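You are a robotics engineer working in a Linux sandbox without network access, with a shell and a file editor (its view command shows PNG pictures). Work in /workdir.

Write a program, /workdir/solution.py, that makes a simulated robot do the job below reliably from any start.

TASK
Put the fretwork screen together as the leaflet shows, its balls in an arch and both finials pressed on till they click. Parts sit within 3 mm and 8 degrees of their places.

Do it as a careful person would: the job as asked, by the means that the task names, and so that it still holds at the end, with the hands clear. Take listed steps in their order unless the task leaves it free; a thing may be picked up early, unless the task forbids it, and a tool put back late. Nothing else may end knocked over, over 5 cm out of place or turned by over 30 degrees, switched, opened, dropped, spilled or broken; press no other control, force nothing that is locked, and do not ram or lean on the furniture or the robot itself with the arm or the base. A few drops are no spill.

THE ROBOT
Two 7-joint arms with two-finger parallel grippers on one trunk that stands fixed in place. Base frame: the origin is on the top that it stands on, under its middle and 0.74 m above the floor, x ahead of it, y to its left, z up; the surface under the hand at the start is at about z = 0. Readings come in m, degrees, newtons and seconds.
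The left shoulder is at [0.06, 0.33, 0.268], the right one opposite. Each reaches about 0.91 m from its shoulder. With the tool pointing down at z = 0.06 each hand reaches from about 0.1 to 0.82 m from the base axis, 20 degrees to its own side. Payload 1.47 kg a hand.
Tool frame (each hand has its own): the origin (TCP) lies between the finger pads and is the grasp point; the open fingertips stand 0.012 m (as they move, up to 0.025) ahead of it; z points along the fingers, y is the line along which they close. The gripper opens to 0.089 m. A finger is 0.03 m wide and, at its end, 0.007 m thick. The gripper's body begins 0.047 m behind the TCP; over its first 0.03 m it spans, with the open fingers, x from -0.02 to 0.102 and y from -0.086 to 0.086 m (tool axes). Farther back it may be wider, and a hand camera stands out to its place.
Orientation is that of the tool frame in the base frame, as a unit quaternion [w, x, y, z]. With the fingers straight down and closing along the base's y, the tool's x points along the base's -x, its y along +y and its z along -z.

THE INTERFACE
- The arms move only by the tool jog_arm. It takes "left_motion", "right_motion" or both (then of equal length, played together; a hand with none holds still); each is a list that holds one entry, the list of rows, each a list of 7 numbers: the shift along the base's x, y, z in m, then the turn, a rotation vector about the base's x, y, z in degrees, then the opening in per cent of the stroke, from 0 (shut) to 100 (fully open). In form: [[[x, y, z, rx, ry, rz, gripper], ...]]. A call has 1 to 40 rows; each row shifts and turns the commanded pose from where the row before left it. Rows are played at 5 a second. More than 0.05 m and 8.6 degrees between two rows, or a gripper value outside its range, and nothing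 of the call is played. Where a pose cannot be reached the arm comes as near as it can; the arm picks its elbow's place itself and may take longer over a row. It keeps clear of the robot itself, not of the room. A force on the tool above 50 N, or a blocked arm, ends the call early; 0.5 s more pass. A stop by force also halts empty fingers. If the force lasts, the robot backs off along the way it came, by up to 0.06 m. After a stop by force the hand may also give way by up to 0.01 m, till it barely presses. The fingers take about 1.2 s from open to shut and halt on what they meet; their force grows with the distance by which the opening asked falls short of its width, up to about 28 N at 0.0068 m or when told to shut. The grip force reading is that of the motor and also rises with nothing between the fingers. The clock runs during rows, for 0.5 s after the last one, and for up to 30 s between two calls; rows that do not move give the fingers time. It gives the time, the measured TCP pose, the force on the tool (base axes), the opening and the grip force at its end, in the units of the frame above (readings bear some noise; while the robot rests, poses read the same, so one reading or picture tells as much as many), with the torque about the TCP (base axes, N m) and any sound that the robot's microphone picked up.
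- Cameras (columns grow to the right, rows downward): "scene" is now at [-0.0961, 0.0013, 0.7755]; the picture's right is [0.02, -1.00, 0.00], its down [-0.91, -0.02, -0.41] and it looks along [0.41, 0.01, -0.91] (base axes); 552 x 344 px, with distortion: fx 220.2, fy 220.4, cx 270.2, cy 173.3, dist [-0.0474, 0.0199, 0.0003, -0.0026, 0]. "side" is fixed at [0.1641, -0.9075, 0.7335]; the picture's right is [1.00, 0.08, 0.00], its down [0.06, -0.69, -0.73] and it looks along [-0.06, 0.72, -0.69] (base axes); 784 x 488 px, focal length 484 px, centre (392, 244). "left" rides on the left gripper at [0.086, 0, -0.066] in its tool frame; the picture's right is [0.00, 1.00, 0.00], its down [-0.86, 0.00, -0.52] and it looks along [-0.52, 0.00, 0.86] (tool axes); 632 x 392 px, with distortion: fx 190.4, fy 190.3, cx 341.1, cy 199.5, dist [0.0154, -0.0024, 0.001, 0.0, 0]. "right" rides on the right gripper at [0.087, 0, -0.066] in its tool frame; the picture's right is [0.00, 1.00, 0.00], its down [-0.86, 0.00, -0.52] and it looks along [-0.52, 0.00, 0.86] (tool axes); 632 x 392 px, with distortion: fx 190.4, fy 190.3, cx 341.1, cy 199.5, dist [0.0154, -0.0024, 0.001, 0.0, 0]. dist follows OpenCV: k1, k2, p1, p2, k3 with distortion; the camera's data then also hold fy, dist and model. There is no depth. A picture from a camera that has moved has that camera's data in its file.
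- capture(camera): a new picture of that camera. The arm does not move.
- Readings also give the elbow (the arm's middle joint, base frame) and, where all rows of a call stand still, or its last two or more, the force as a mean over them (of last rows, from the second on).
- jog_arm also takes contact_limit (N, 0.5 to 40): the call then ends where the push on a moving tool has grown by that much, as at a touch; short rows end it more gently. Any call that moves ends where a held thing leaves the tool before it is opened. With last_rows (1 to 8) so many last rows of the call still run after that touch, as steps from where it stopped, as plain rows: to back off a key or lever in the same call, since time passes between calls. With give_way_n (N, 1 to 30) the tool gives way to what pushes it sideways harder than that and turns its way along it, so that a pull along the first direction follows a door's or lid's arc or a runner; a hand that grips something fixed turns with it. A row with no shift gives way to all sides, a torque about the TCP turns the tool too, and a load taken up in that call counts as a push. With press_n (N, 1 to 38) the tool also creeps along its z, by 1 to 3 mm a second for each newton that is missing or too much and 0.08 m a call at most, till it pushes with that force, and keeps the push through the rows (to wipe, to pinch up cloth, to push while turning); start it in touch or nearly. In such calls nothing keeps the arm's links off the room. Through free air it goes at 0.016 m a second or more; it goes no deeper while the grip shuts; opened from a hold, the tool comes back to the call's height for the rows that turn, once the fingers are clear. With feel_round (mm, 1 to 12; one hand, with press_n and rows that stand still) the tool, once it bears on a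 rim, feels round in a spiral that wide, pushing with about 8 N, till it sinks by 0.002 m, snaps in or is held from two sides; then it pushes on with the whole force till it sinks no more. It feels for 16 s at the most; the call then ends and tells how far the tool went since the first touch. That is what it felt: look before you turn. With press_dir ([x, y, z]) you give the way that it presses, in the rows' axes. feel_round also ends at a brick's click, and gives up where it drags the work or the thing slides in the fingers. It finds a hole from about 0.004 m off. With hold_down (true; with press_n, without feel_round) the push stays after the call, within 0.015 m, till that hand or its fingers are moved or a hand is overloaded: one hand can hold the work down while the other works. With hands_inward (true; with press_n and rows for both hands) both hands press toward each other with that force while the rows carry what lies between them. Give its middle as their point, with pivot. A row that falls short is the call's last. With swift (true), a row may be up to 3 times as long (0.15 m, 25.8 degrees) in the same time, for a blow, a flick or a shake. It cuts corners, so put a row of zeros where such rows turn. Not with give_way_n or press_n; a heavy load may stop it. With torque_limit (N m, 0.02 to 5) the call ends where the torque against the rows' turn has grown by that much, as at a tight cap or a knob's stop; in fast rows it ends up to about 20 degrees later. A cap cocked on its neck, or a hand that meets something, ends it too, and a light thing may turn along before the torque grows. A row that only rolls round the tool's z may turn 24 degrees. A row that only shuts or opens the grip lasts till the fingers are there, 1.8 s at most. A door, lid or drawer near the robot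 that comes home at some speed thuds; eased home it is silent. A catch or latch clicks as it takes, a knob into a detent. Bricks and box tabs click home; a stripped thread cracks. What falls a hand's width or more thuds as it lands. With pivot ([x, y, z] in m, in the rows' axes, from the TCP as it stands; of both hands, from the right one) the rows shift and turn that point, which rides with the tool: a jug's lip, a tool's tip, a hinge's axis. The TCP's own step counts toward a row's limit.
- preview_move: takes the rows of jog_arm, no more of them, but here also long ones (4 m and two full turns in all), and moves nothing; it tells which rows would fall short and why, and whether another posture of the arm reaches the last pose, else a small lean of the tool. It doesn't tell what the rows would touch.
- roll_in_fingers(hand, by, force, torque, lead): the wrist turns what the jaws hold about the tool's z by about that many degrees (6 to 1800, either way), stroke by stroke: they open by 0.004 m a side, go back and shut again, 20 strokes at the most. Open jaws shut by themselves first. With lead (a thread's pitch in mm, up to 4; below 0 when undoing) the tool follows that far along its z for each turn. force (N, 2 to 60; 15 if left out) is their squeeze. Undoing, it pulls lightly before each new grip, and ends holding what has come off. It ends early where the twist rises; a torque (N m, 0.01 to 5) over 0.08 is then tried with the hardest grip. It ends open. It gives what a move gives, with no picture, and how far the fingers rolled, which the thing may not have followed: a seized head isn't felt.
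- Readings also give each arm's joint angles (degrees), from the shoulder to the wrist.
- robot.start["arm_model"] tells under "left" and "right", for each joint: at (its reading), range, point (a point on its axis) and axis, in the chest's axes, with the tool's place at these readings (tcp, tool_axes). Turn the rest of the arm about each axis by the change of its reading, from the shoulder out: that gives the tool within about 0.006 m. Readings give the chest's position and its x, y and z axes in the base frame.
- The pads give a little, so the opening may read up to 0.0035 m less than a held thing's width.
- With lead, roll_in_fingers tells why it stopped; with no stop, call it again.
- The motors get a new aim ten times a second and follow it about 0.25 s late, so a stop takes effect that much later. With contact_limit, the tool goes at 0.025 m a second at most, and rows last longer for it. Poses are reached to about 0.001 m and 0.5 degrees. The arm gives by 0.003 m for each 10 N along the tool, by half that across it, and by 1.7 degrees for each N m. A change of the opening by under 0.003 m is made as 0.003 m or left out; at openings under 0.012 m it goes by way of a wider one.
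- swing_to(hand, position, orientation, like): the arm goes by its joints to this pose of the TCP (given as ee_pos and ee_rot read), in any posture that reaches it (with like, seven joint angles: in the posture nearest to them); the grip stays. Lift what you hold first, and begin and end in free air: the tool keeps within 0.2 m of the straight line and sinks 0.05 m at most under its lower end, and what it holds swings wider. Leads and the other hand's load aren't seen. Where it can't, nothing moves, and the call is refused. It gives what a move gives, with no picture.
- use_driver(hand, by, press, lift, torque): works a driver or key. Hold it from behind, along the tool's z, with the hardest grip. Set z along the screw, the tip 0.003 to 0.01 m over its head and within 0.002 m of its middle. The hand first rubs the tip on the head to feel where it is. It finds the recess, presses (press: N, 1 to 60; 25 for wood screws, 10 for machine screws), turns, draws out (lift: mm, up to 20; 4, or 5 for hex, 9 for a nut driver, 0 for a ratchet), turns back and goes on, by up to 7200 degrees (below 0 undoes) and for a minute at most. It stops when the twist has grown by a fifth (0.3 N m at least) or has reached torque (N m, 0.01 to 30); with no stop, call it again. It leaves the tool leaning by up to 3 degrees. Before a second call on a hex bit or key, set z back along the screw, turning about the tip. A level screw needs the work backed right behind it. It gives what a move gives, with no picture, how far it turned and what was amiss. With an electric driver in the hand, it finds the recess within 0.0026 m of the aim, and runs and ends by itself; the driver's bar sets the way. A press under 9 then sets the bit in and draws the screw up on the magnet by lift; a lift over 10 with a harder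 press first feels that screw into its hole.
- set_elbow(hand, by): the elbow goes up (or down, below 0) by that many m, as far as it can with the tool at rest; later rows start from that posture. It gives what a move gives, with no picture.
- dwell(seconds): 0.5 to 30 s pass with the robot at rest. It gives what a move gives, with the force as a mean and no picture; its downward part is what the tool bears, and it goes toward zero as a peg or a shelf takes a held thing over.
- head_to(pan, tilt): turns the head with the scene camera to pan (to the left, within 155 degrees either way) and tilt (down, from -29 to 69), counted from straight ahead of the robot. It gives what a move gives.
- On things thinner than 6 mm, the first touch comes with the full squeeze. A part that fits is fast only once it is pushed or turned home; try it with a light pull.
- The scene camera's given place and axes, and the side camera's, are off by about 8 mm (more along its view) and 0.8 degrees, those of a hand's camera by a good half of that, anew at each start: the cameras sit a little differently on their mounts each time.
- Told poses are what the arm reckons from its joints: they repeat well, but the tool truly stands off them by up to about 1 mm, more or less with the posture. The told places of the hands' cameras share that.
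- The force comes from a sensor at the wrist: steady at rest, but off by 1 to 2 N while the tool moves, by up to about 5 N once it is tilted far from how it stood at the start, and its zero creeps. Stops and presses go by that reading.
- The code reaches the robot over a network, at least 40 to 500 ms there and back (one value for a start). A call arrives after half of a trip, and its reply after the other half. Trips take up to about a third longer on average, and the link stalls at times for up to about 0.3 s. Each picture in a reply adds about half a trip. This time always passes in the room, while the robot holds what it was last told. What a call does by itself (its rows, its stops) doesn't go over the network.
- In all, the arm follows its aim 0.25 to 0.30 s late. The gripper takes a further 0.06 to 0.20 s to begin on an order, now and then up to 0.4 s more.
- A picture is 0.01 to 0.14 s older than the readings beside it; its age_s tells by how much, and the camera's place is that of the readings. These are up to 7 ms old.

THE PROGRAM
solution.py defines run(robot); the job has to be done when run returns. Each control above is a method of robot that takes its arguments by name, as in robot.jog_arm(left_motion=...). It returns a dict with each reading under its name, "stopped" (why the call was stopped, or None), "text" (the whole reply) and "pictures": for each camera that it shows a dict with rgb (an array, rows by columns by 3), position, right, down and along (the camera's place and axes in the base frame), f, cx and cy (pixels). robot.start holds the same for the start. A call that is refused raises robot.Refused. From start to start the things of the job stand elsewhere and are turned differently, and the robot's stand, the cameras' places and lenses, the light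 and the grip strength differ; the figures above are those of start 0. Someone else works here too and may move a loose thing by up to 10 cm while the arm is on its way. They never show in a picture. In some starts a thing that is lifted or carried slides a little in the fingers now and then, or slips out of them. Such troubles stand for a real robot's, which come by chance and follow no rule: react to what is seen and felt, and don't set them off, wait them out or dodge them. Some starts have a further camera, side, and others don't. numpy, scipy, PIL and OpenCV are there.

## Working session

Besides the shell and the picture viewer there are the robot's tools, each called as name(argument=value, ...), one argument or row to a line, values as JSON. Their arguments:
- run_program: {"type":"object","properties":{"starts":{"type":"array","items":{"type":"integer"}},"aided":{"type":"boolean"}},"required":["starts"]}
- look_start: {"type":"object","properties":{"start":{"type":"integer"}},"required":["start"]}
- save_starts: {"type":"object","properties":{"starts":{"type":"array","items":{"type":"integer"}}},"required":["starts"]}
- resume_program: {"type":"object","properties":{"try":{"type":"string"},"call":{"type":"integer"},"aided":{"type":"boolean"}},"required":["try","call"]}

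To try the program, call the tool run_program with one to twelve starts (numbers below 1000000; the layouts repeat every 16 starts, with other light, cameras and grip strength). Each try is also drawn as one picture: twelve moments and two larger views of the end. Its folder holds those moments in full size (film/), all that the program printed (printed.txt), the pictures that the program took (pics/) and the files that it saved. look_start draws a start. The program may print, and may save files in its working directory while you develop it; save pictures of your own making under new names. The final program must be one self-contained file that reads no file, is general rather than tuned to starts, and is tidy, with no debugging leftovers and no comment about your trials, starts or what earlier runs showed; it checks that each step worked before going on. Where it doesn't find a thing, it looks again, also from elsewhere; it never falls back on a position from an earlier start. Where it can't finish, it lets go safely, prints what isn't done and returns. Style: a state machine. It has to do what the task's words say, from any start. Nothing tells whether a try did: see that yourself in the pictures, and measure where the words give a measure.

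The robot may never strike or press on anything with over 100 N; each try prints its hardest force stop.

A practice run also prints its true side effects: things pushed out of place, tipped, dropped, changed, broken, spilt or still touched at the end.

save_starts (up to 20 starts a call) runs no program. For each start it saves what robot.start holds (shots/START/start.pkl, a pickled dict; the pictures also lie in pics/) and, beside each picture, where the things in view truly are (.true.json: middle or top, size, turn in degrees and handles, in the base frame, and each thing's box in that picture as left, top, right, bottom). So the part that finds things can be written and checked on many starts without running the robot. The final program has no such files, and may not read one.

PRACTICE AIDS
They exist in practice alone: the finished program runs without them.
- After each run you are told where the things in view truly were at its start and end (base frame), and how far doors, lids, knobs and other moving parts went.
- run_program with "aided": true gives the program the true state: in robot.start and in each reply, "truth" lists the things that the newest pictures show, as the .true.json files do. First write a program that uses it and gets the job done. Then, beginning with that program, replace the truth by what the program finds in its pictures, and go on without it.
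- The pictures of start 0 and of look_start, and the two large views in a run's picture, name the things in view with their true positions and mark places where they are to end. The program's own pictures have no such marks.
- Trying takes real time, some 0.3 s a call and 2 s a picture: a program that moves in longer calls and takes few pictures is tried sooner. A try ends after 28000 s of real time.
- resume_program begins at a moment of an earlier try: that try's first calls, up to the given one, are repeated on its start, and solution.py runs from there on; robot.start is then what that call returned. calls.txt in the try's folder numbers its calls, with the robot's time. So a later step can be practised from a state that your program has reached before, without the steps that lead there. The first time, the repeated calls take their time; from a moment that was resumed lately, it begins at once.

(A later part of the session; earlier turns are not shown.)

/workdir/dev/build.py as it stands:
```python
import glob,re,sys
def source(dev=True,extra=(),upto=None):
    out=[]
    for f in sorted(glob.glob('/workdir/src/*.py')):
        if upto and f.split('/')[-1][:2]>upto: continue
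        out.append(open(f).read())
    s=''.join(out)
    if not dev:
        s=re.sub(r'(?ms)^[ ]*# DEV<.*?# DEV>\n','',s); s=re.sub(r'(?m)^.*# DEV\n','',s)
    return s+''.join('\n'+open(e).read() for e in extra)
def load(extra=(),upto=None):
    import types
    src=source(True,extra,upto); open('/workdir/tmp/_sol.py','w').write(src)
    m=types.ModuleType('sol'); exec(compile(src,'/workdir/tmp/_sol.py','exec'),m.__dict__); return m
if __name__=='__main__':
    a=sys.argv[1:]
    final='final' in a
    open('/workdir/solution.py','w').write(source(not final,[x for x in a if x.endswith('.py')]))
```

run_program(
  starts=[92,94,98],
  aided=true,
)

```text
start 92: the program ran to its end; ended at 172 s after 103 calls; force stops 0; side effects: none; picture: runs/038_start92/film.png
truly, at the start (base frame, m): low spindle middle [0.292, 0.168, 0.086], turned -62.0 degrees; maple ball middle [0.34, -0.54, 0.016], turned -125.0 degrees; middle spindle middle [0.236, 0.274, 0.086], turned -62.0 degrees; maple ball middle [0.334, -0.463, 0.016], turned 45.0 degrees; high spindle middle [0.321, 0.115, 0.086], turned -62.0 degrees; maple ball middle [0.347, -0.655, 0.016], turned 180.0 degrees; middle spindle middle [0.264, 0.221, 0.086], turned -62.0 degrees; maple ball middle [0.135, -0.688, 0.016], turned 139.0 degrees; low spindle middle [0.345, 0.229, 0.086], turned -62.0 degrees; maple ball middle [0.108, -0.606, 0.016], turned 105.0 degrees; end post middle [0.31, 0.296, 0.095], turned -62.0 degrees; end post middle [0.38, 0.163, 0.095], turned -62.0 degrees; top rail middle [0.312, -0.146, 0.009], turned -91.0 degrees; acorn finial middle [0.229, -0.661, 0.012], turned 37.0 degrees; acorn finial middle [0.09, -0.456, 0.012], turned 69.0 degrees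; bottom rail middle [0.19, -0.15, 0.013], turned -90.0 degrees
truly, at the end (base frame, m): low spindle middle [0.293, 0.168, 0.086], turned -62.0 degrees; maple ball middle [0.34, -0.54, 0.016], turned -125.0 degrees; middle spindle middle [0.236, 0.274, 0.086], turned -62.0 degrees; maple ball middle [0.334, -0.463, 0.016], turned 45.0 degrees; high spindle middle [0.321, 0.115, 0.086], turned -62.0 degrees; maple ball middle [0.347, -0.655, 0.016], turned 180.0 degrees; middle spindle middle [0.264, 0.221, 0.086], turned -62.0 degrees; maple ball middle [0.135, -0.688, 0.016], turned 139.0 degrees; low spindle middle [0.345, 0.229, 0.086], turned -62.0 degrees; maple ball middle [0.108, -0.606, 0.016], turned 105.0 degrees; end post middle [0.31, 0.296, 0.095], turned -62.0 degrees; end post middle [0.38, 0.163, 0.095], turned -62.0 degrees; top rail middle [0.312, -0.146, 0.009], turned -91.0 degrees; acorn finial middle [0.229, -0.661, 0.012], turned 37.0 degrees; acorn finial middle [0.09, -0.456, 0.012], turned 69.0 degrees

start 94: the program ran to its end; ended at 173 s after 103 calls; force stops 0; side effects: none; picture: runs/038_start94/film.png
truly, at the start (base frame, m): low spindle middle [0.268, 0.306, 0.086], turned -58.0 degrees; maple ball middle [0.246, -0.263, 0.016], turned -23.0 degrees; middle spindle middle [0.205, 0.408, 0.086], turned -58.0 degrees; maple ball middle [0.24, -0.584, 0.016], turned 72.0 degrees; high spindle middle [0.299, 0.255, 0.086], turned -58.0 degrees; maple ball middle [0.331, -0.451, 0.016], turned 135.0 degrees; middle spindle middle [0.236, 0.357, 0.086], turned -58.0 degrees; maple ball middle [0.318, -0.354, 0.016], turned -136.0 degrees; low spindle middle [0.316, 0.371, 0.086], turned -58.0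 degrees; maple ball middle [0.34, -0.546, 0.016], turned 25.0 degrees; end post middle [0.276, 0.434, 0.095], turned -58.0 degrees; end post middle [0.355, 0.307, 0.095], turned -58.0 degrees; top rail middle [0.305, 0.003, 0.009], turned -92.0 degrees; acorn finial middle [0.243, -0.528, 0.024], turned -54.0 degrees; acorn finial middle [0.173, -0.582, 0.012], turned -170.0 degrees; bottom rail middle [0.19, -0.05, 0.013], turned -90.0 degrees
truly, at the end (base frame, m): low spindle middle [0.268, 0.306, 0.086], turned -58.0 degrees; maple ball middle [0.246, -0.263, 0.016], turned -23.0 degrees; middle spindle middle [0.205, 0.408, 0.086], turned -58.0 degrees; maple ball middle [0.24, -0.584, 0.016], turned 72.0 degrees; high spindle middle [0.3, 0.255, 0.086], turned -58.0 degrees; maple ball middle [0.331, -0.451, 0.016], turned 135.0 degrees; middle spindle middle [0.236, 0.357, 0.086], turned -58.0 degrees; maple ball middle [0.318, -0.354, 0.016], turned -136.0 degrees; low spindle middle [0.316, 0.371, 0.086], turned -58.0 degrees; maple ball middle [0.34, -0.546, 0.016], turned 25.0 degrees; end post middle [0.276, 0.434, 0.095], turned -58.0 degrees; end post middle [0.355, 0.307, 0.095], turned -58.0 degrees; top rail middle [0.305, 0.003, 0.009], turned -92.0 degrees; acorn finial middle [0.243, -0.528, 0.024], turned -54.0 degrees; acorn finial middle [0.173, -0.582, 0.012], turned -170.0 degrees

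start 98: the program ran to its end; ended at 229 s after 135 calls; force stops 0; side effects: none; picture: runs/038_start98/film.png
truly, at the start (base frame, m): low spindle middle [0.176, 0.177, 0.086], turned -89.0 degrees; maple ball middle [0.163, -0.69, 0.016], turned -172.0 degrees; middle spindle middle [0.174, 0.297, 0.086], turned -89.0 degrees; maple ball middle [0.278, -0.544, 0.028], turned -159.0 degrees; high spindle middle [0.176, 0.117, 0.086], turned -89.0 degrees; maple ball middle [0.324, -0.636, 0.016], turned -2.0 degrees; middle spindle middle [0.175, 0.237, 0.086], turned -89.0 degrees; maple ball middle [0.329, -0.431, 0.016], turned -46.0 degrees; low spindle middle [0.25, 0.208, 0.086], turned -89.0 degrees; maple ball middle [0.119, -0.481, 0.016], turned -176.0 degrees; end post middle [0.25, 0.283, 0.095], turned -89.0 degrees; end post middle [0.251, 0.133, 0.095], turned -89.0 degrees; top rail middle [0.296, -0.132, 0.009], turned -89.0 degrees; acorn finial middle [0.232, -0.415, 0.024], turned 37.0 degrees; acorn finial middle [0.116, -0.574, 0.012], turned 104.0 degrees; bottom rail middle [0.19, -0.15, 0.013], turned -90.0 degrees
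truly, at the end (base frame, m): low spindle middle [0.176, 0.177, 0.086], turned -89.0 degrees; maple ball middle [0.163, -0.69, 0.016], turned -172.0 degrees; middle spindle middle [0.174, 0.297, 0.086], turned -89.0 degrees; maple ball middle [0.278, -0.544, 0.028], turned -159.0 degrees; high spindle middle [0.176, 0.118, 0.086], turned -89.0 degrees; maple ball middle [0.324, -0.636, 0.016], turned -2.0 degrees; middle spindle middle [0.175, 0.237, 0.086], turned -89.0 degrees; maple ball middle [0.329, -0.431, 0.016], turned -46.0 degrees; low spindle middle [0.25, 0.208, 0.086], turned -89.0 degrees; maple ball middle [0.119, -0.481, 0.016], turned -176.0 degrees; end post middle [0.25, 0.283, 0.095], turned -89.0 degrees; end post middle [0.251, 0.133, 0.095], turned -89.0 degrees; top rail middle [0.296, -0.132, 0.009], turned -89.0 degrees; acorn finial middle [0.232, -0.415, 0.024], turned 37.0 degrees; acorn finial middle [0.116, -0.574, 0.012], turned 104.0 degrees
CRASH Traceback (most recent call last):
  File "solution.py", line 2148, in attempt
    return step()
  File "solution.py", line 2507, in <lambda>
    self.put_aside = lambda: [][0]
                             ~~^^^
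IndexError: list index out of range
```

```bash
cd /workdir; python3 dev/build.py final; python3 -c "import ast;ast.parse(open('solution.py').read())"; grep -cE 'DEV|LETGO|giving_up|traceback|builtins|pickle|\.note\(' solution.py; tail -5 solution.py; cp solution.py tmp/final_039.py; rm -rf tmp/src_039; cp -r src tmp/src_039; md5sum solution.py
```

```text
0
        print(f'Not done: {", ".join(undone)}.' if undone else 'The screen is together.')


def run(robot):
    Job(robot).run()
e3a94624dc44e5a05822b2b5d48067ea  solution.py
```

run_program(
  starts=[102,103,104,105,106,107,108,109,110,111],
)

```text
start 102: the program ran to its end; ended at 1031 s after 552 calls; force stops 0; side effects: none; picture: runs/039_start102/film.png
truly, at the start (base frame, m): low spindle middle [0.177, 0.183, 0.086], turned -84.0 degrees; maple ball middle [0.275, -0.178, 0.016], turned -65.0 degrees; middle spindle middle [0.165, 0.302, 0.086], turned -84.0 degrees; maple ball middle [0.246, -0.559, 0.028], turned 13.0 degrees; high spindle middle [0.183, 0.123, 0.086], turned -84.0 degrees; maple ball middle [0.122, -0.502, 0.016], turned -43.0 degrees; middle spindle middle [0.171, 0.243, 0.086], turned -84.0 degrees; maple ball middle [0.197, -0.737, 0.017], turned -1.0 degrees; low spindle middle [0.249, 0.22, 0.086], turned -84.0 degrees; maple ball middle [0.145, -0.651, 0.016], turned -31.0 degrees; end post middle [0.241, 0.295, 0.095], turned -84.0 degrees; end post middle [0.256, 0.146, 0.095], turned -84.0 degrees; top rail middle [0.481, 0.058, 0.009], turned -86.0 degrees; acorn finial middle [0.145, -0.583, 0.02], turned 158.0 degrees; acorn finial middle [0.351, -0.471, 0.012], turned 15.0 degrees; bottom rail middle [0.19, -0.15, 0.013], turned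 -90.0 degrees
truly, at the end (base frame, m): low spindle middle [0.19, -0.25, 0.086], turned -37.0 degrees; maple ball middle [0.191, -0.101, 0.094], turned -65.0 degrees; middle spindle middle [0.19, -0.1, 0.086], turned -83.0 degrees; maple ball middle [0.191, -0.051, 0.068], turned -4.0 degrees; high spindle middle [0.19, -0.15, 0.086], turned -128.0 degrees; maple ball middle [0.191, -0.201, 0.094], turned 8.0 degrees; middle spindle middle [0.191, -0.2, 0.086], turned -116.0 degrees; maple ball middle [0.19, -0.15, 0.12], turned -115.0 degrees; low spindle middle [0.191, -0.05, 0.086], turned -125.0 degrees; maple ball middle [0.191, -0.25, 0.068], turned -138.0 degrees; end post middle [0.191, 0.005, 0.095], turned -90.0 degrees; end post middle [0.191, -0.305, 0.095], turned -90.0 degrees; top rail middle [0.191, -0.15, 0.16], turned -90.0 degrees; acorn finial middle [0.191, 0.005, 0.189], turned -129.0 degrees; acorn finial middle [0.191, -0.305, 0.189], turned -66.0 degrees
Setback: the right hand cannot get there
Setback: the right hand cannot get there
Setback: the right hand cannot get there
Setback: the right hand cannot get there
The screen is together.

start 103: the program ran to its end; ended at 874 s after 535 calls; force stops 0; side effects: none; picture: runs/039_start103/film.png
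truly, at the start (base frame, m): low spindle middle [0.175, 0.511, 0.086], turned -113.0 degrees; maple ball middle [0.353, 0.185, 0.016], turned 118.0 degrees; middle spindle middle [0.222, 0.621, 0.086], turned -113.0 degrees; maple ball middle [0.356, -0.207, 0.016], turned 162.0 degrees; high spindle middle [0.151, 0.456, 0.086], turned -113.0 degrees; maple ball middle [0.326, -0.263, 0.016], turned 13.0 degrees; middle spindle middle [0.198, 0.566, 0.086], turned -113.0 degrees; maple ball middle [0.256, -0.382, 0.016], turned 141.0 degrees; low spindle middle [0.256, 0.509, 0.086], turned -113.0 degrees; maple ball middle [0.272, -0.302, 0.028], turned -9.0 degrees; end post middle [0.285, 0.578, 0.095], turned -113.0 degrees; end post middle [0.226, 0.44, 0.095], turned -113.0 degrees; top rail middle [0.275, 0.147, 0.009], turned -83.0 degrees; acorn finial middle [0.117, 0.023, 0.012], turned -79.0 degrees; acorn finial middle [0.125, -0.112, 0.012], turned 76.0 degrees; leaflet middle [0.494, -0.1, 0.133], turned -87.0 degrees
truly, at the end (base frame, m): low spindle middle [0.191, 0.049, 0.086], turned 99.0 degrees; maple ball middle [0.191, 0.15, 0.12], turned 149.0 degrees; middle spindle middle [0.19, 0.199, 0.086], turned 124.0 degrees; maple ball middle [0.191, 0.199, 0.094], turned 46.0 degrees; high spindle middle [0.191, 0.15, 0.086], turned 97.0 degrees; maple ball middle [0.19, 0.099, 0.094], turned 117.0 degrees; middle spindle middle [0.191, 0.1, 0.086], turned 80.0 degrees; maple ball middle [0.191, 0.049, 0.068], turned 81.0 degrees; low spindle middle [0.191, 0.249, 0.086], turned -174.0 degrees; maple ball middle [0.19, 0.25, 0.068], turned 107.0 degrees; end post middle [0.191, 0.304, 0.095], turned -90.0 degrees; end post middle [0.191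, -0.006, 0.095], turned -90.0 degrees; top rail middle [0.191, 0.149, 0.16], turned -90.0 degrees; acorn finial middle [0.191, 0.304, 0.189], turned 11.0 degrees; acorn finial middle [0.191, -0.005, 0.189], turned -33.0 degrees
The screen is together.

start 104: the program ran to its end; ended at 1196 s after 656 calls; force stops 0; side effects: none; picture: runs/039_start104/film.png
truly, at the start (base frame, m): low spindle middle [0.231, 0.421, 0.086], turned -63.0 degrees; maple ball middle [0.095, 0.075, 0.016], turned -138.0 degrees; middle spindle middle [0.177, 0.528, 0.086], turned -63.0 degrees; maple ball middle [0.233, -0.196, 0.028], turned 166.0 degrees; high spindle middle [0.258, 0.367, 0.086], turned -63.0 degrees; maple ball middle [0.168, -0.361, 0.017], turned -106.0 degrees; middle spindle middle [0.204, 0.474, 0.086], turned -63.0 degrees; maple ball middle [0.116, -0.249, 0.016], turned -89.0 degrees; low spindle middle [0.284, 0.481, 0.086], turned -63.0 degrees; maple ball middle [0.227, -0.489, 0.016], turned 139.0 degrees; end post middle [0.251, 0.548, 0.095], turned -63.0 degrees; end post middle [0.318, 0.414, 0.095], turned -63.0 degrees; top rail middle [0.426, 0.147, 0.009], turned 40.0 degrees; acorn finial middle [0.315, -0.411, 0.024], turned 103.0 degrees; acorn finial middle [0.097, -0.128, 0.012], turned -53.0 degrees; leaflet middle [0.486, -0.24, 0.133], turned -96.0 degrees
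truly, at the end (base frame, m): low spindle middle [0.19, -0.05, 0.086], turned -139.0 degrees; maple ball middle [0.191, 0.0, 0.094], turned -31.0 degrees; middle spindle middle [0.191, 0.099, 0.086], turned 142.0 degrees; maple ball middle [0.191, 0.15, 0.068], turned -150.0 degrees; high spindle middle [0.191, 0.05, 0.086], turned -107.0 degrees; maple ball middle [0.19, 0.05, 0.12], turned 93.0 degrees; middle spindle middle [0.191, 0.0, 0.086], turned -125.0 degrees; maple ball middle [0.191, 0.099, 0.094], turned 76.0 degrees; low spindle middle [0.191, 0.15, 0.086], turned -77.0 degrees; maple ball middle [0.19, -0.05, 0.068], turned -147.0 degrees; end post middle [0.191, 0.204, 0.095], turned 0.0 degrees; end post middle [0.191, -0.105, 0.095], turned 180.0 degrees; top rail middle [0.191, 0.05, 0.16], turned 90.0 degrees; acorn finial middle [0.191, -0.105, 0.189], turned 169.0 degrees; acorn finial middle [0.191, 0.204, 0.189], turned -4.0 degrees
Setback: the top rail is no longer where it was
The screen is together.

start 105: the program ran to its end; ended at 854 s after 488 calls; force stops 0; side effects: none; picture: runs/039_start105/film.png
truly, at the start (base frame, m): low spindle middle [0.316, 0.265, 0.086], turned -105.0 degrees; maple ball middle [0.197, -0.577, 0.028], turned -174.0 degrees; middle spindle middle [0.348, 0.381, 0.086], turned -105.0 degrees; maple ball middle [0.262, -0.434, 0.028], turned -113.0 degrees; high spindle middle [0.301, 0.207, 0.086], turned -105.0 degrees; maple ball middle [0.336, -0.563, 0.016], turned -117.0 degrees; middle spindle middle [0.332, 0.323, 0.086], turned -105.0 degrees; maple ball middle [0.337, -0.475, 0.016], turned 34.0 degrees; low spindle middle [0.397, 0.274, 0.086], turned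 -105.0 degrees; maple ball middle [0.119, -0.574, 0.016], turned 170.0 degrees; end post middle [0.416, 0.347, 0.095], turned -105.0 degrees; end post middle [0.377, 0.202, 0.095], turned -105.0 degrees; top rail middle [0.307, -0.078, 0.009], turned -88.0 degrees; acorn finial middle [0.318, -0.316, 0.012], turned -36.0 degrees; acorn finial middle [0.22, -0.642, 0.012], turned 45.0 degrees; leaflet middle [0.514, -0.339, 0.133], turned -90.0 degrees
truly, at the end (base frame, m): low spindle middle [0.191, -0.201, 0.086], turned 130.0 degrees; maple ball middle [0.191, -0.15, 0.094], turned -70.0 degrees; middle spindle middle [0.191, -0.051, 0.086], turned -129.0 degrees; maple ball middle [0.19, -0.1, 0.12], turned -113.0 degrees; high spindle middle [0.191, -0.101, 0.086], turned -123.0 degrees; maple ball middle [0.191, -0.201, 0.068], turned -96.0 degrees; middle spindle middle [0.191, -0.15, 0.086], turned -152.0 degrees; maple ball middle [0.19, -0.051, 0.094], turned -17.0 degrees; low spindle middle [0.191, 0.0, 0.086], turned -78.0 degrees; maple ball middle [0.19, 0.0, 0.068], turned -109.0 degrees; end post middle [0.191, 0.055, 0.095], turned 180.0 degrees; end post middle [0.191, -0.256, 0.095], turned -90.0 degrees; top rail middle [0.191, -0.101, 0.16], turned -90.0 degrees; acorn finial middle [0.191, 0.055, 0.189], turned -2.0 degrees; acorn finial middle [0.191, -0.256, 0.189], turned 80.0 degrees
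The screen is together.

start 106: the program ran to its end; ended at 832 s after 539 calls; force stops 0; side effects: none; picture: runs/039_start106/film.png
truly, at the start (base frame, m): low spindle middle [0.257, 0.324, 0.086], turned -110.0 degrees; maple ball middle [0.327, -0.552, 0.016], turned -33.0 degrees; middle spindle middle [0.297, 0.437, 0.086], turned -110.0 degrees; maple ball middle [0.304, -0.245, 0.016], turned 131.0 degrees; high spindle middle [0.236, 0.267, 0.086], turned -110.0 degrees; maple ball middle [0.154, -0.577, 0.016], turned -172.0 degrees; middle spindle middle [0.277, 0.38, 0.086], turned -110.0 degrees; maple ball middle [0.122, -0.496, 0.016], turned 92.0 degrees; low spindle middle [0.337, 0.326, 0.086], turned -110.0 degrees; maple ball middle [0.174, -0.282, 0.028], turned -73.0 degrees; end post middle [0.363, 0.397, 0.095], turned -110.0 degrees; end post middle [0.312, 0.256, 0.095], turned -110.0 degrees; top rail middle [0.323, -0.016, 0.009], turned -90.0 degrees; acorn finial middle [0.125, -0.224, 0.012], turned -170.0 degrees; acorn finial middle [0.258, -0.516, 0.024], turned -93.0 degrees; leaflet middle [0.496, -0.38, 0.133], turned -89.0 degrees
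truly, at the end (base frame, m): low spindle middle [0.19, -0.151, 0.086], turned -139.0 degrees; maple ball middle [0.189, 0.05, 0.068], turned -53.0 degrees; middle spindle middle [0.19, -0.001, 0.086], turned -105.0 degrees; maple ball middle [0.19, -0.05, 0.12], turned 163.0 degrees; high spindle middle [0.19, -0.051, 0.086], turned -80.0 degrees; maple ball middle [0.19, -0.15, 0.068], turned -122.0 degrees; middle spindle middle [0.19, -0.1, 0.086], turned -123.0 degrees; maple ball middle [0.19, -0.1, 0.094], turned 99.0 degrees; low spindle middle [0.19, 0.05, 0.086], turned -144.0 degrees; maple ball middle [0.19, -0.001, 0.094], turned -117.0 degrees; end post middle [0.19, 0.105, 0.095], turned -180.0 degrees; end post middle [0.19, -0.205, 0.095], turned -180.0 degrees; top rail middle [0.19, -0.05, 0.16], turned -90.0 degrees; acorn finial middle [0.19, 0.105, 0.189], turned -8.0 degrees; acorn finial middle [0.19, -0.205, 0.189], turned -69.0 degrees
Setback: the ball is no longer where it was
The screen is together.

start 107: the program ran to its end; ended at 816 s after 521 calls; force stops 0; side effects: none; picture: runs/039_start107/film.png
truly, at the start (base frame, m): low spindle middle [0.217, 0.237, 0.086], turned -112.0 degrees; maple ball middle [0.116, -0.42, 0.017], turned 54.0 degrees; middle spindle middle [0.261, 0.349, 0.086], turned -112.0 degrees; maple ball middle [0.108, -0.588, 0.016], turned -10.0 degrees; high spindle middle [0.195, 0.181, 0.086], turned -112.0 degrees; maple ball middle [0.324, -0.542, 0.016], turned 52.0 degrees; middle spindle middle [0.239, 0.293, 0.086], turned -112.0 degrees; maple ball middle [0.273, -0.676, 0.016], turned 168.0 degrees; low spindle middle [0.298, 0.237, 0.086], turned -112.0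 degrees; maple ball middle [0.306, -0.317, 0.016], turned 156.0 degrees; end post middle [0.326, 0.307, 0.095], turned -112.0 degrees; end post middle [0.27, 0.168, 0.095], turned -112.0 degrees; top rail middle [0.311, -0.092, 0.009], turned 97.0 degrees; acorn finial middle [0.255, -0.622, 0.024], turned -118.0 degrees; acorn finial middle [0.109, -0.459, 0.012], turned -84.0 degrees; bottom rail middle [0.19, -0.15, 0.013], turned -90.0 degrees
truly, at the end (base frame, m): low spindle middle [0.191, -0.25, 0.086], turned -65.0 degrees; maple ball middle [0.191, -0.15, 0.12], turned 11.0 degrees; middle spindle middle [0.191, -0.1, 0.086], turned -145.0 degrees; maple ball middle [0.191, -0.051, 0.068], turned 93.0 degrees; high spindle middle [0.191, -0.15, 0.086], turned -130.0 degrees; maple ball middle [0.191, -0.2, 0.094], turned 114.0 degrees; middle spindle middle [0.191, -0.2, 0.086], turned -103.0 degrees; maple ball middle [0.191, -0.251, 0.068], turned -55.0 degrees; low spindle middle [0.191, -0.05, 0.086], turned -144.0 degrees; maple ball middle [0.191, -0.1, 0.094], turned 176.0 degrees; end post middle [0.191, 0.005, 0.095], turned -90.0 degrees; end post middle [0.191, -0.306, 0.095], turned -90.0 degrees; top rail middle [0.191, -0.15, 0.16], turned 90.0 degrees; acorn finial middle [0.191, 0.005, 0.189], turned -9.0 degrees; acorn finial middle [0.191, -0.306, 0.189], turned -47.0 degrees
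Setback: the right hand cannot get there
The screen is together.

start 108: the program ran to its end; ended at 859 s after 526 calls; force stops 0; side effects: none; picture: runs/039_start108/film.png
truly, at the start (base frame, m): low spindle middle [0.292, 0.168, 0.086], turned -62.0 degrees; maple ball middle [0.34, -0.54, 0.016], turned -125.0 degrees; middle spindle middle [0.236, 0.274, 0.086], turned -62.0 degrees; maple ball middle [0.334, -0.463, 0.016], turned 45.0 degrees; high spindle middle [0.321, 0.115, 0.086], turned -62.0 degrees; maple ball middle [0.347, -0.655, 0.016], turned 180.0 degrees; middle spindle middle [0.264, 0.221, 0.086], turned -62.0 degrees; maple ball middle [0.135, -0.688, 0.016], turned 139.0 degrees; low spindle middle [0.345, 0.229, 0.086], turned -62.0 degrees; maple ball middle [0.108, -0.606, 0.016], turned 105.0 degrees; end post middle [0.31, 0.296, 0.095], turned -62.0 degrees; end post middle [0.38, 0.163, 0.095], turned -62.0 degrees; top rail middle [0.312, -0.146, 0.009], turned -91.0 degrees; acorn finial middle [0.229, -0.661, 0.012], turned 37.0 degrees; acorn finial middle [0.09, -0.456, 0.012], turned 69.0 degrees; leaflet middle [0.483, -0.363, 0.133], turned -91.0 degrees
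truly, at the end (base frame, m): low spindle middle [0.191, -0.25, 0.086], turned -18.0 degrees; maple ball middle [0.19, -0.1, 0.094], turned 14.0 degrees; middle spindle middle [0.19, -0.1, 0.086], turned -79.0 degrees; maple ball middle [0.19, -0.151, 0.12], turned -76.0 degrees; high spindle middle [0.191, -0.15, 0.086], turned -47.0 degrees; maple ball middle [0.191, -0.05, 0.068], turned -78.0 degrees; middle spindle middle [0.191, -0.2, 0.086], turned -147.0 degrees; maple ball middle [0.191, -0.25, 0.068], turned -143.0 degrees; low spindle middle [0.19, -0.05, 0.086], turned -48.0 degrees; maple ball middle [0.19, -0.2, 0.094], turned -159.0 degrees; end post middle [0.19, 0.005, 0.095], turned 180.0 degrees; end post middle [0.191, -0.305, 0.095], turned -90.0 degrees; top rail middle [0.191, -0.15, 0.16], turned -90.0 degrees; acorn finial middle [0.19, 0.005, 0.189], turned 7.0 degrees; acorn finial middle [0.191, -0.305, 0.189], turned -48.0 degrees
The screen is together.

start 109: the program ran to its end; ended at 973 s after 607 calls; force stops 0; side effects: none; picture: runs/039_start109/film.png
truly, at the start (base frame, m): low spindle middle [0.276, 0.154, 0.086], turned -80.0 degrees; maple ball middle [0.126, -0.192, 0.016], turned 133.0 degrees; middle spindle middle [0.255, 0.272, 0.086], turned -80.0 degrees; maple ball middle [0.111, -0.619, 0.016], turned 24.0 degrees; high spindle middle [0.287, 0.095, 0.086], turned -80.0 degrees; maple ball middle [0.343, -0.555, 0.016], turned 158.0 degrees; middle spindle middle [0.266, 0.213, 0.086], turned -80.0 degrees; maple ball middle [0.188, -0.583, 0.028], turned 0.0 degrees; low spindle middle [0.345, 0.197, 0.086], turned -80.0 degrees; maple ball middle [0.246, -0.415, 0.028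], turned 55.0 degrees; end post middle [0.331, 0.271, 0.095], turned -80.0 degrees; end post middle [0.358, 0.123, 0.095], turned -80.0 degrees; top rail middle [0.257, -0.159, 0.009], turned -90.0 degrees; acorn finial middle [0.349, -0.323, 0.012], turned -82.0 degrees; acorn finial middle [0.106, -0.474, 0.012], turned -144.0 degrees; drying block middle [0.308, 0.19, 0.013], turned -80.0 degrees
truly, at the end (base frame, m): low spindle middle [0.191, -0.25, 0.086], turned -15.0 degrees; maple ball middle [0.191, -0.15, 0.12], turned 116.0 degrees; middle spindle middle [0.19, -0.101, 0.086], turned 129.0 degrees; maple ball middle [0.19, -0.25, 0.068], turned 111.0 degrees; high spindle middle [0.19, -0.151, 0.086], turned -94.0 degrees; maple ball middle [0.191, -0.2, 0.094], turned -163.0 degrees; middle spindle middle [0.19, -0.201, 0.086], turned -153.0 degrees; maple ball middle [0.19, -0.051, 0.068], turned 23.0 degrees; low spindle middle [0.19, -0.05, 0.086], turned 146.0 degrees; maple ball middle [0.191, -0.1, 0.094], turned -166.0 degrees; end post middle [0.19, 0.005, 0.095], turned -90.0 degrees; end post middle [0.191, -0.306, 0.095], turned 0.0 degrees; top rail middle [0.19, -0.151, 0.16], turned -90.0 degrees; acorn finial middle [0.19, 0.005, 0.189], turned 26.0 degrees; acorn finial middle [0.191, -0.306, 0.189], turned -51.0 degrees
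Setback: the ball is no longer where it was
The screen is together.

start 110: the program ran to its end; ended at 855 s after 467 calls; force stops 0; side effects: none; picture: runs/039_start110/film.png
truly, at the start (base frame, m): low spindle middle [0.268, 0.306, 0.086], turned -58.0 degrees; maple ball middle [0.246, -0.263, 0.016], turned -23.0 degrees; middle spindle middle [0.205, 0.408, 0.086], turned -58.0 degrees; maple ball middle [0.24, -0.584, 0.016], turned 72.0 degrees; high spindle middle [0.299, 0.255, 0.086], turned -58.0 degrees; maple ball middle [0.331, -0.451, 0.016], turned 135.0 degrees; middle spindle middle [0.236, 0.357, 0.086], turned -58.0 degrees; maple ball middle [0.318, -0.354, 0.016], turned -136.0 degrees; low spindle middle [0.316, 0.371, 0.086], turned -58.0 degrees; maple ball middle [0.34, -0.546, 0.016], turned 25.0 degrees; end post middle [0.276, 0.434, 0.095], turned -58.0 degrees; end post middle [0.355, 0.307, 0.095], turned -58.0 degrees; top rail middle [0.305, 0.003, 0.009], turned -92.0 degrees; acorn finial middle [0.243, -0.528, 0.024], turned -54.0 degrees; acorn finial middle [0.173, -0.582, 0.012], turned -170.0 degrees; bottom rail middle [0.19, -0.05, 0.013], turned -90.0 degrees
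truly, at the end (base frame, m): low spindle middle [0.191, -0.151, 0.086], turned -66.0 degrees; maple ball middle [0.19, -0.05, 0.12], turned -37.0 degrees; middle spindle middle [0.19, -0.001, 0.086], turned -151.0 degrees; maple ball middle [0.191, -0.15, 0.068], turned 58.0 degrees; high spindle middle [0.19, -0.05, 0.086], turned -58.0 degrees; maple ball middle [0.19, -0.101, 0.094], turned 85.0 degrees; middle spindle middle [0.19, -0.101, 0.086], turned -138.0 degrees; maple ball middle [0.19, 0.0, 0.094], turned 158.0 degrees; low spindle middle [0.19, 0.049, 0.086], turned -72.0 degrees; maple ball middle [0.191, 0.049, 0.068], turned 91.0 degrees; end post middle [0.19, 0.104, 0.095], turned 180.0 degrees; end post middle [0.191, -0.205, 0.095], turned -90.0 degrees; top rail middle [0.19, -0.05, 0.16], turned -90.0 degrees; acorn finial middle [0.19, 0.104, 0.189], turned -35.0 degrees; acorn finial middle [0.191, -0.205, 0.189], turned -48.0 degrees
The screen is together.

start 111: the program ran to its end; ended at 931 s after 551 calls; force stops 0; side effects: none; picture: runs/039_start111/film.png
truly, at the start (base frame, m): low spindle middle [0.315, 0.474, 0.086], turned -83.0 degrees; maple ball middle [0.351, 0.158, 0.016], turned 178.0 degrees; middle spindle middle [0.3, 0.593, 0.086], turned -83.0 degrees; maple ball middle [0.341, -0.211, 0.016], turned 100.0 degrees; high spindle middle [0.323, 0.415, 0.086], turned -83.0 degrees; maple ball middle [0.091, -0.061, 0.016], turned -180.0 degrees; middle spindle middle [0.307, 0.534, 0.086], turned -83.0 degrees; maple ball middle [0.096, -0.232, 0.016], turned 86.0 degrees; low spindle middle [0.386, 0.514, 0.086], turned -83.0 degrees; maple ball middle [0.263, -0.354, 0.016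], turned 165.0 degrees; end post middle [0.376, 0.588, 0.095], turned -83.0 degrees; end post middle [0.395, 0.439, 0.095], turned -83.0 degrees; top rail middle [0.279, 0.143, 0.009], turned -85.0 degrees; acorn finial middle [0.22, -0.281, 0.024], turned 76.0 degrees; acorn finial middle [0.093, -0.168, 0.012], turned 82.0 degrees; drying block middle [0.348, 0.509, 0.013], turned -83.0 degrees
truly, at the end (base frame, m): low spindle middle [0.19, 0.049, 0.086], turned -127.0 degrees; maple ball middle [0.19, 0.149, 0.12], turned 88.0 degrees; middle spindle middle [0.191, 0.199, 0.086], turned 154.0 degrees; maple ball middle [0.19, 0.099, 0.094], turned 66.0 degrees; high spindle middle [0.19, 0.149, 0.086], turned -158.0 degrees; maple ball middle [0.19, 0.199, 0.094], turned 124.0 degrees; middle spindle middle [0.19, 0.1, 0.086], turned -154.0 degrees; maple ball middle [0.19, 0.049, 0.068], turned 108.0 degrees; low spindle middle [0.191, 0.249, 0.086], turned 159.0 degrees; maple ball middle [0.19, 0.249, 0.068], turned 144.0 degrees; end post middle [0.191, 0.305, 0.095], turned 0.0 degrees; end post middle [0.19, -0.006, 0.095], turned -180.0 degrees; top rail middle [0.19, 0.15, 0.16], turned -90.0 degrees; acorn finial middle [0.191, 0.305, 0.189], turned -55.0 degrees; acorn finial middle [0.19, -0.006, 0.189], turned -49.0 degrees
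The screen is together.
```

View /workdir/runs/039_start102/film.png

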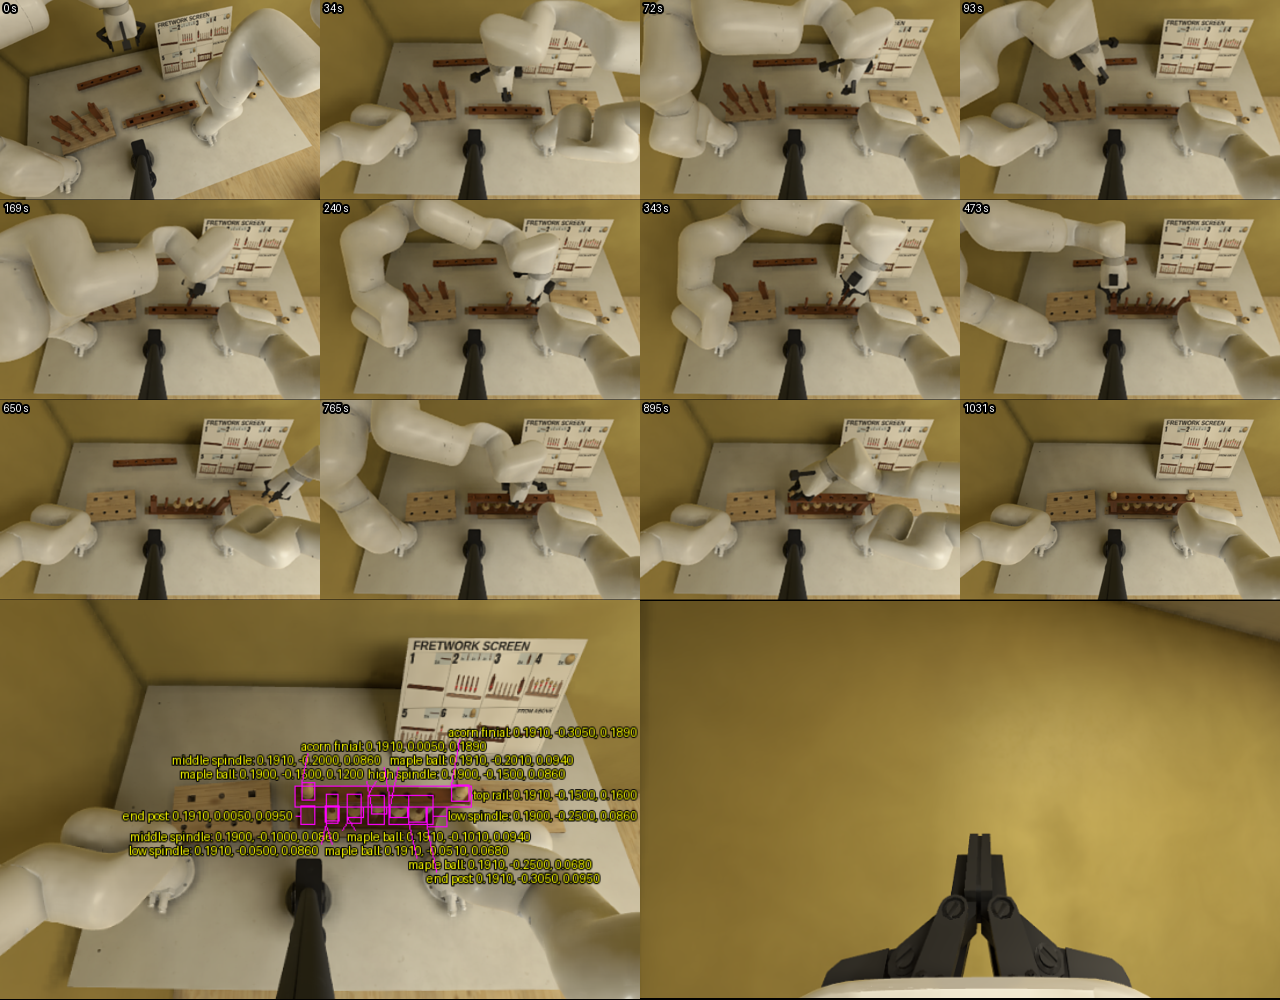

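```bash
cd /workdir; head -3 runs/039_start102/calls.txt | cut -c1-200; grep -ciE 'refus' runs/039_*/calls.txt; grep -iE 'refus' runs/039_start102/calls.txt | cut -c1-200 | head -20; grep -ciE 'thud|left the tool' runs/039_*/calls.txt
```

```text
1 1.6 s jog_arm
2 2.7 s jog_arm
3 5.5 s swing_to
runs/039_start102/calls.txt:0
runs/039_start103/calls.txt:0
runs/039_start104/calls.txt:0
runs/039_start105/calls.txt:0
runs/039_start106/calls.txt:0
runs/039_start107/calls.txt:0
runs/039_start108/calls.txt:0
runs/039_start109/calls.txt:0
runs/039_start110/calls.txt:0
runs/039_start111/calls.txt:0
runs/039_start102/calls.txt:0
runs/039_start103/calls.txt:0
runs/039_start104/calls.txt:0
runs/039_start105/calls.txt:0
runs/039_start106/calls.txt:0
runs/039_start107/calls.txt:0
runs/039_start108/calls.txt:0
runs/039_start109/calls.txt:0
runs/039_start110/calls.txt:0
runs/039_start111/calls.txt:0
```

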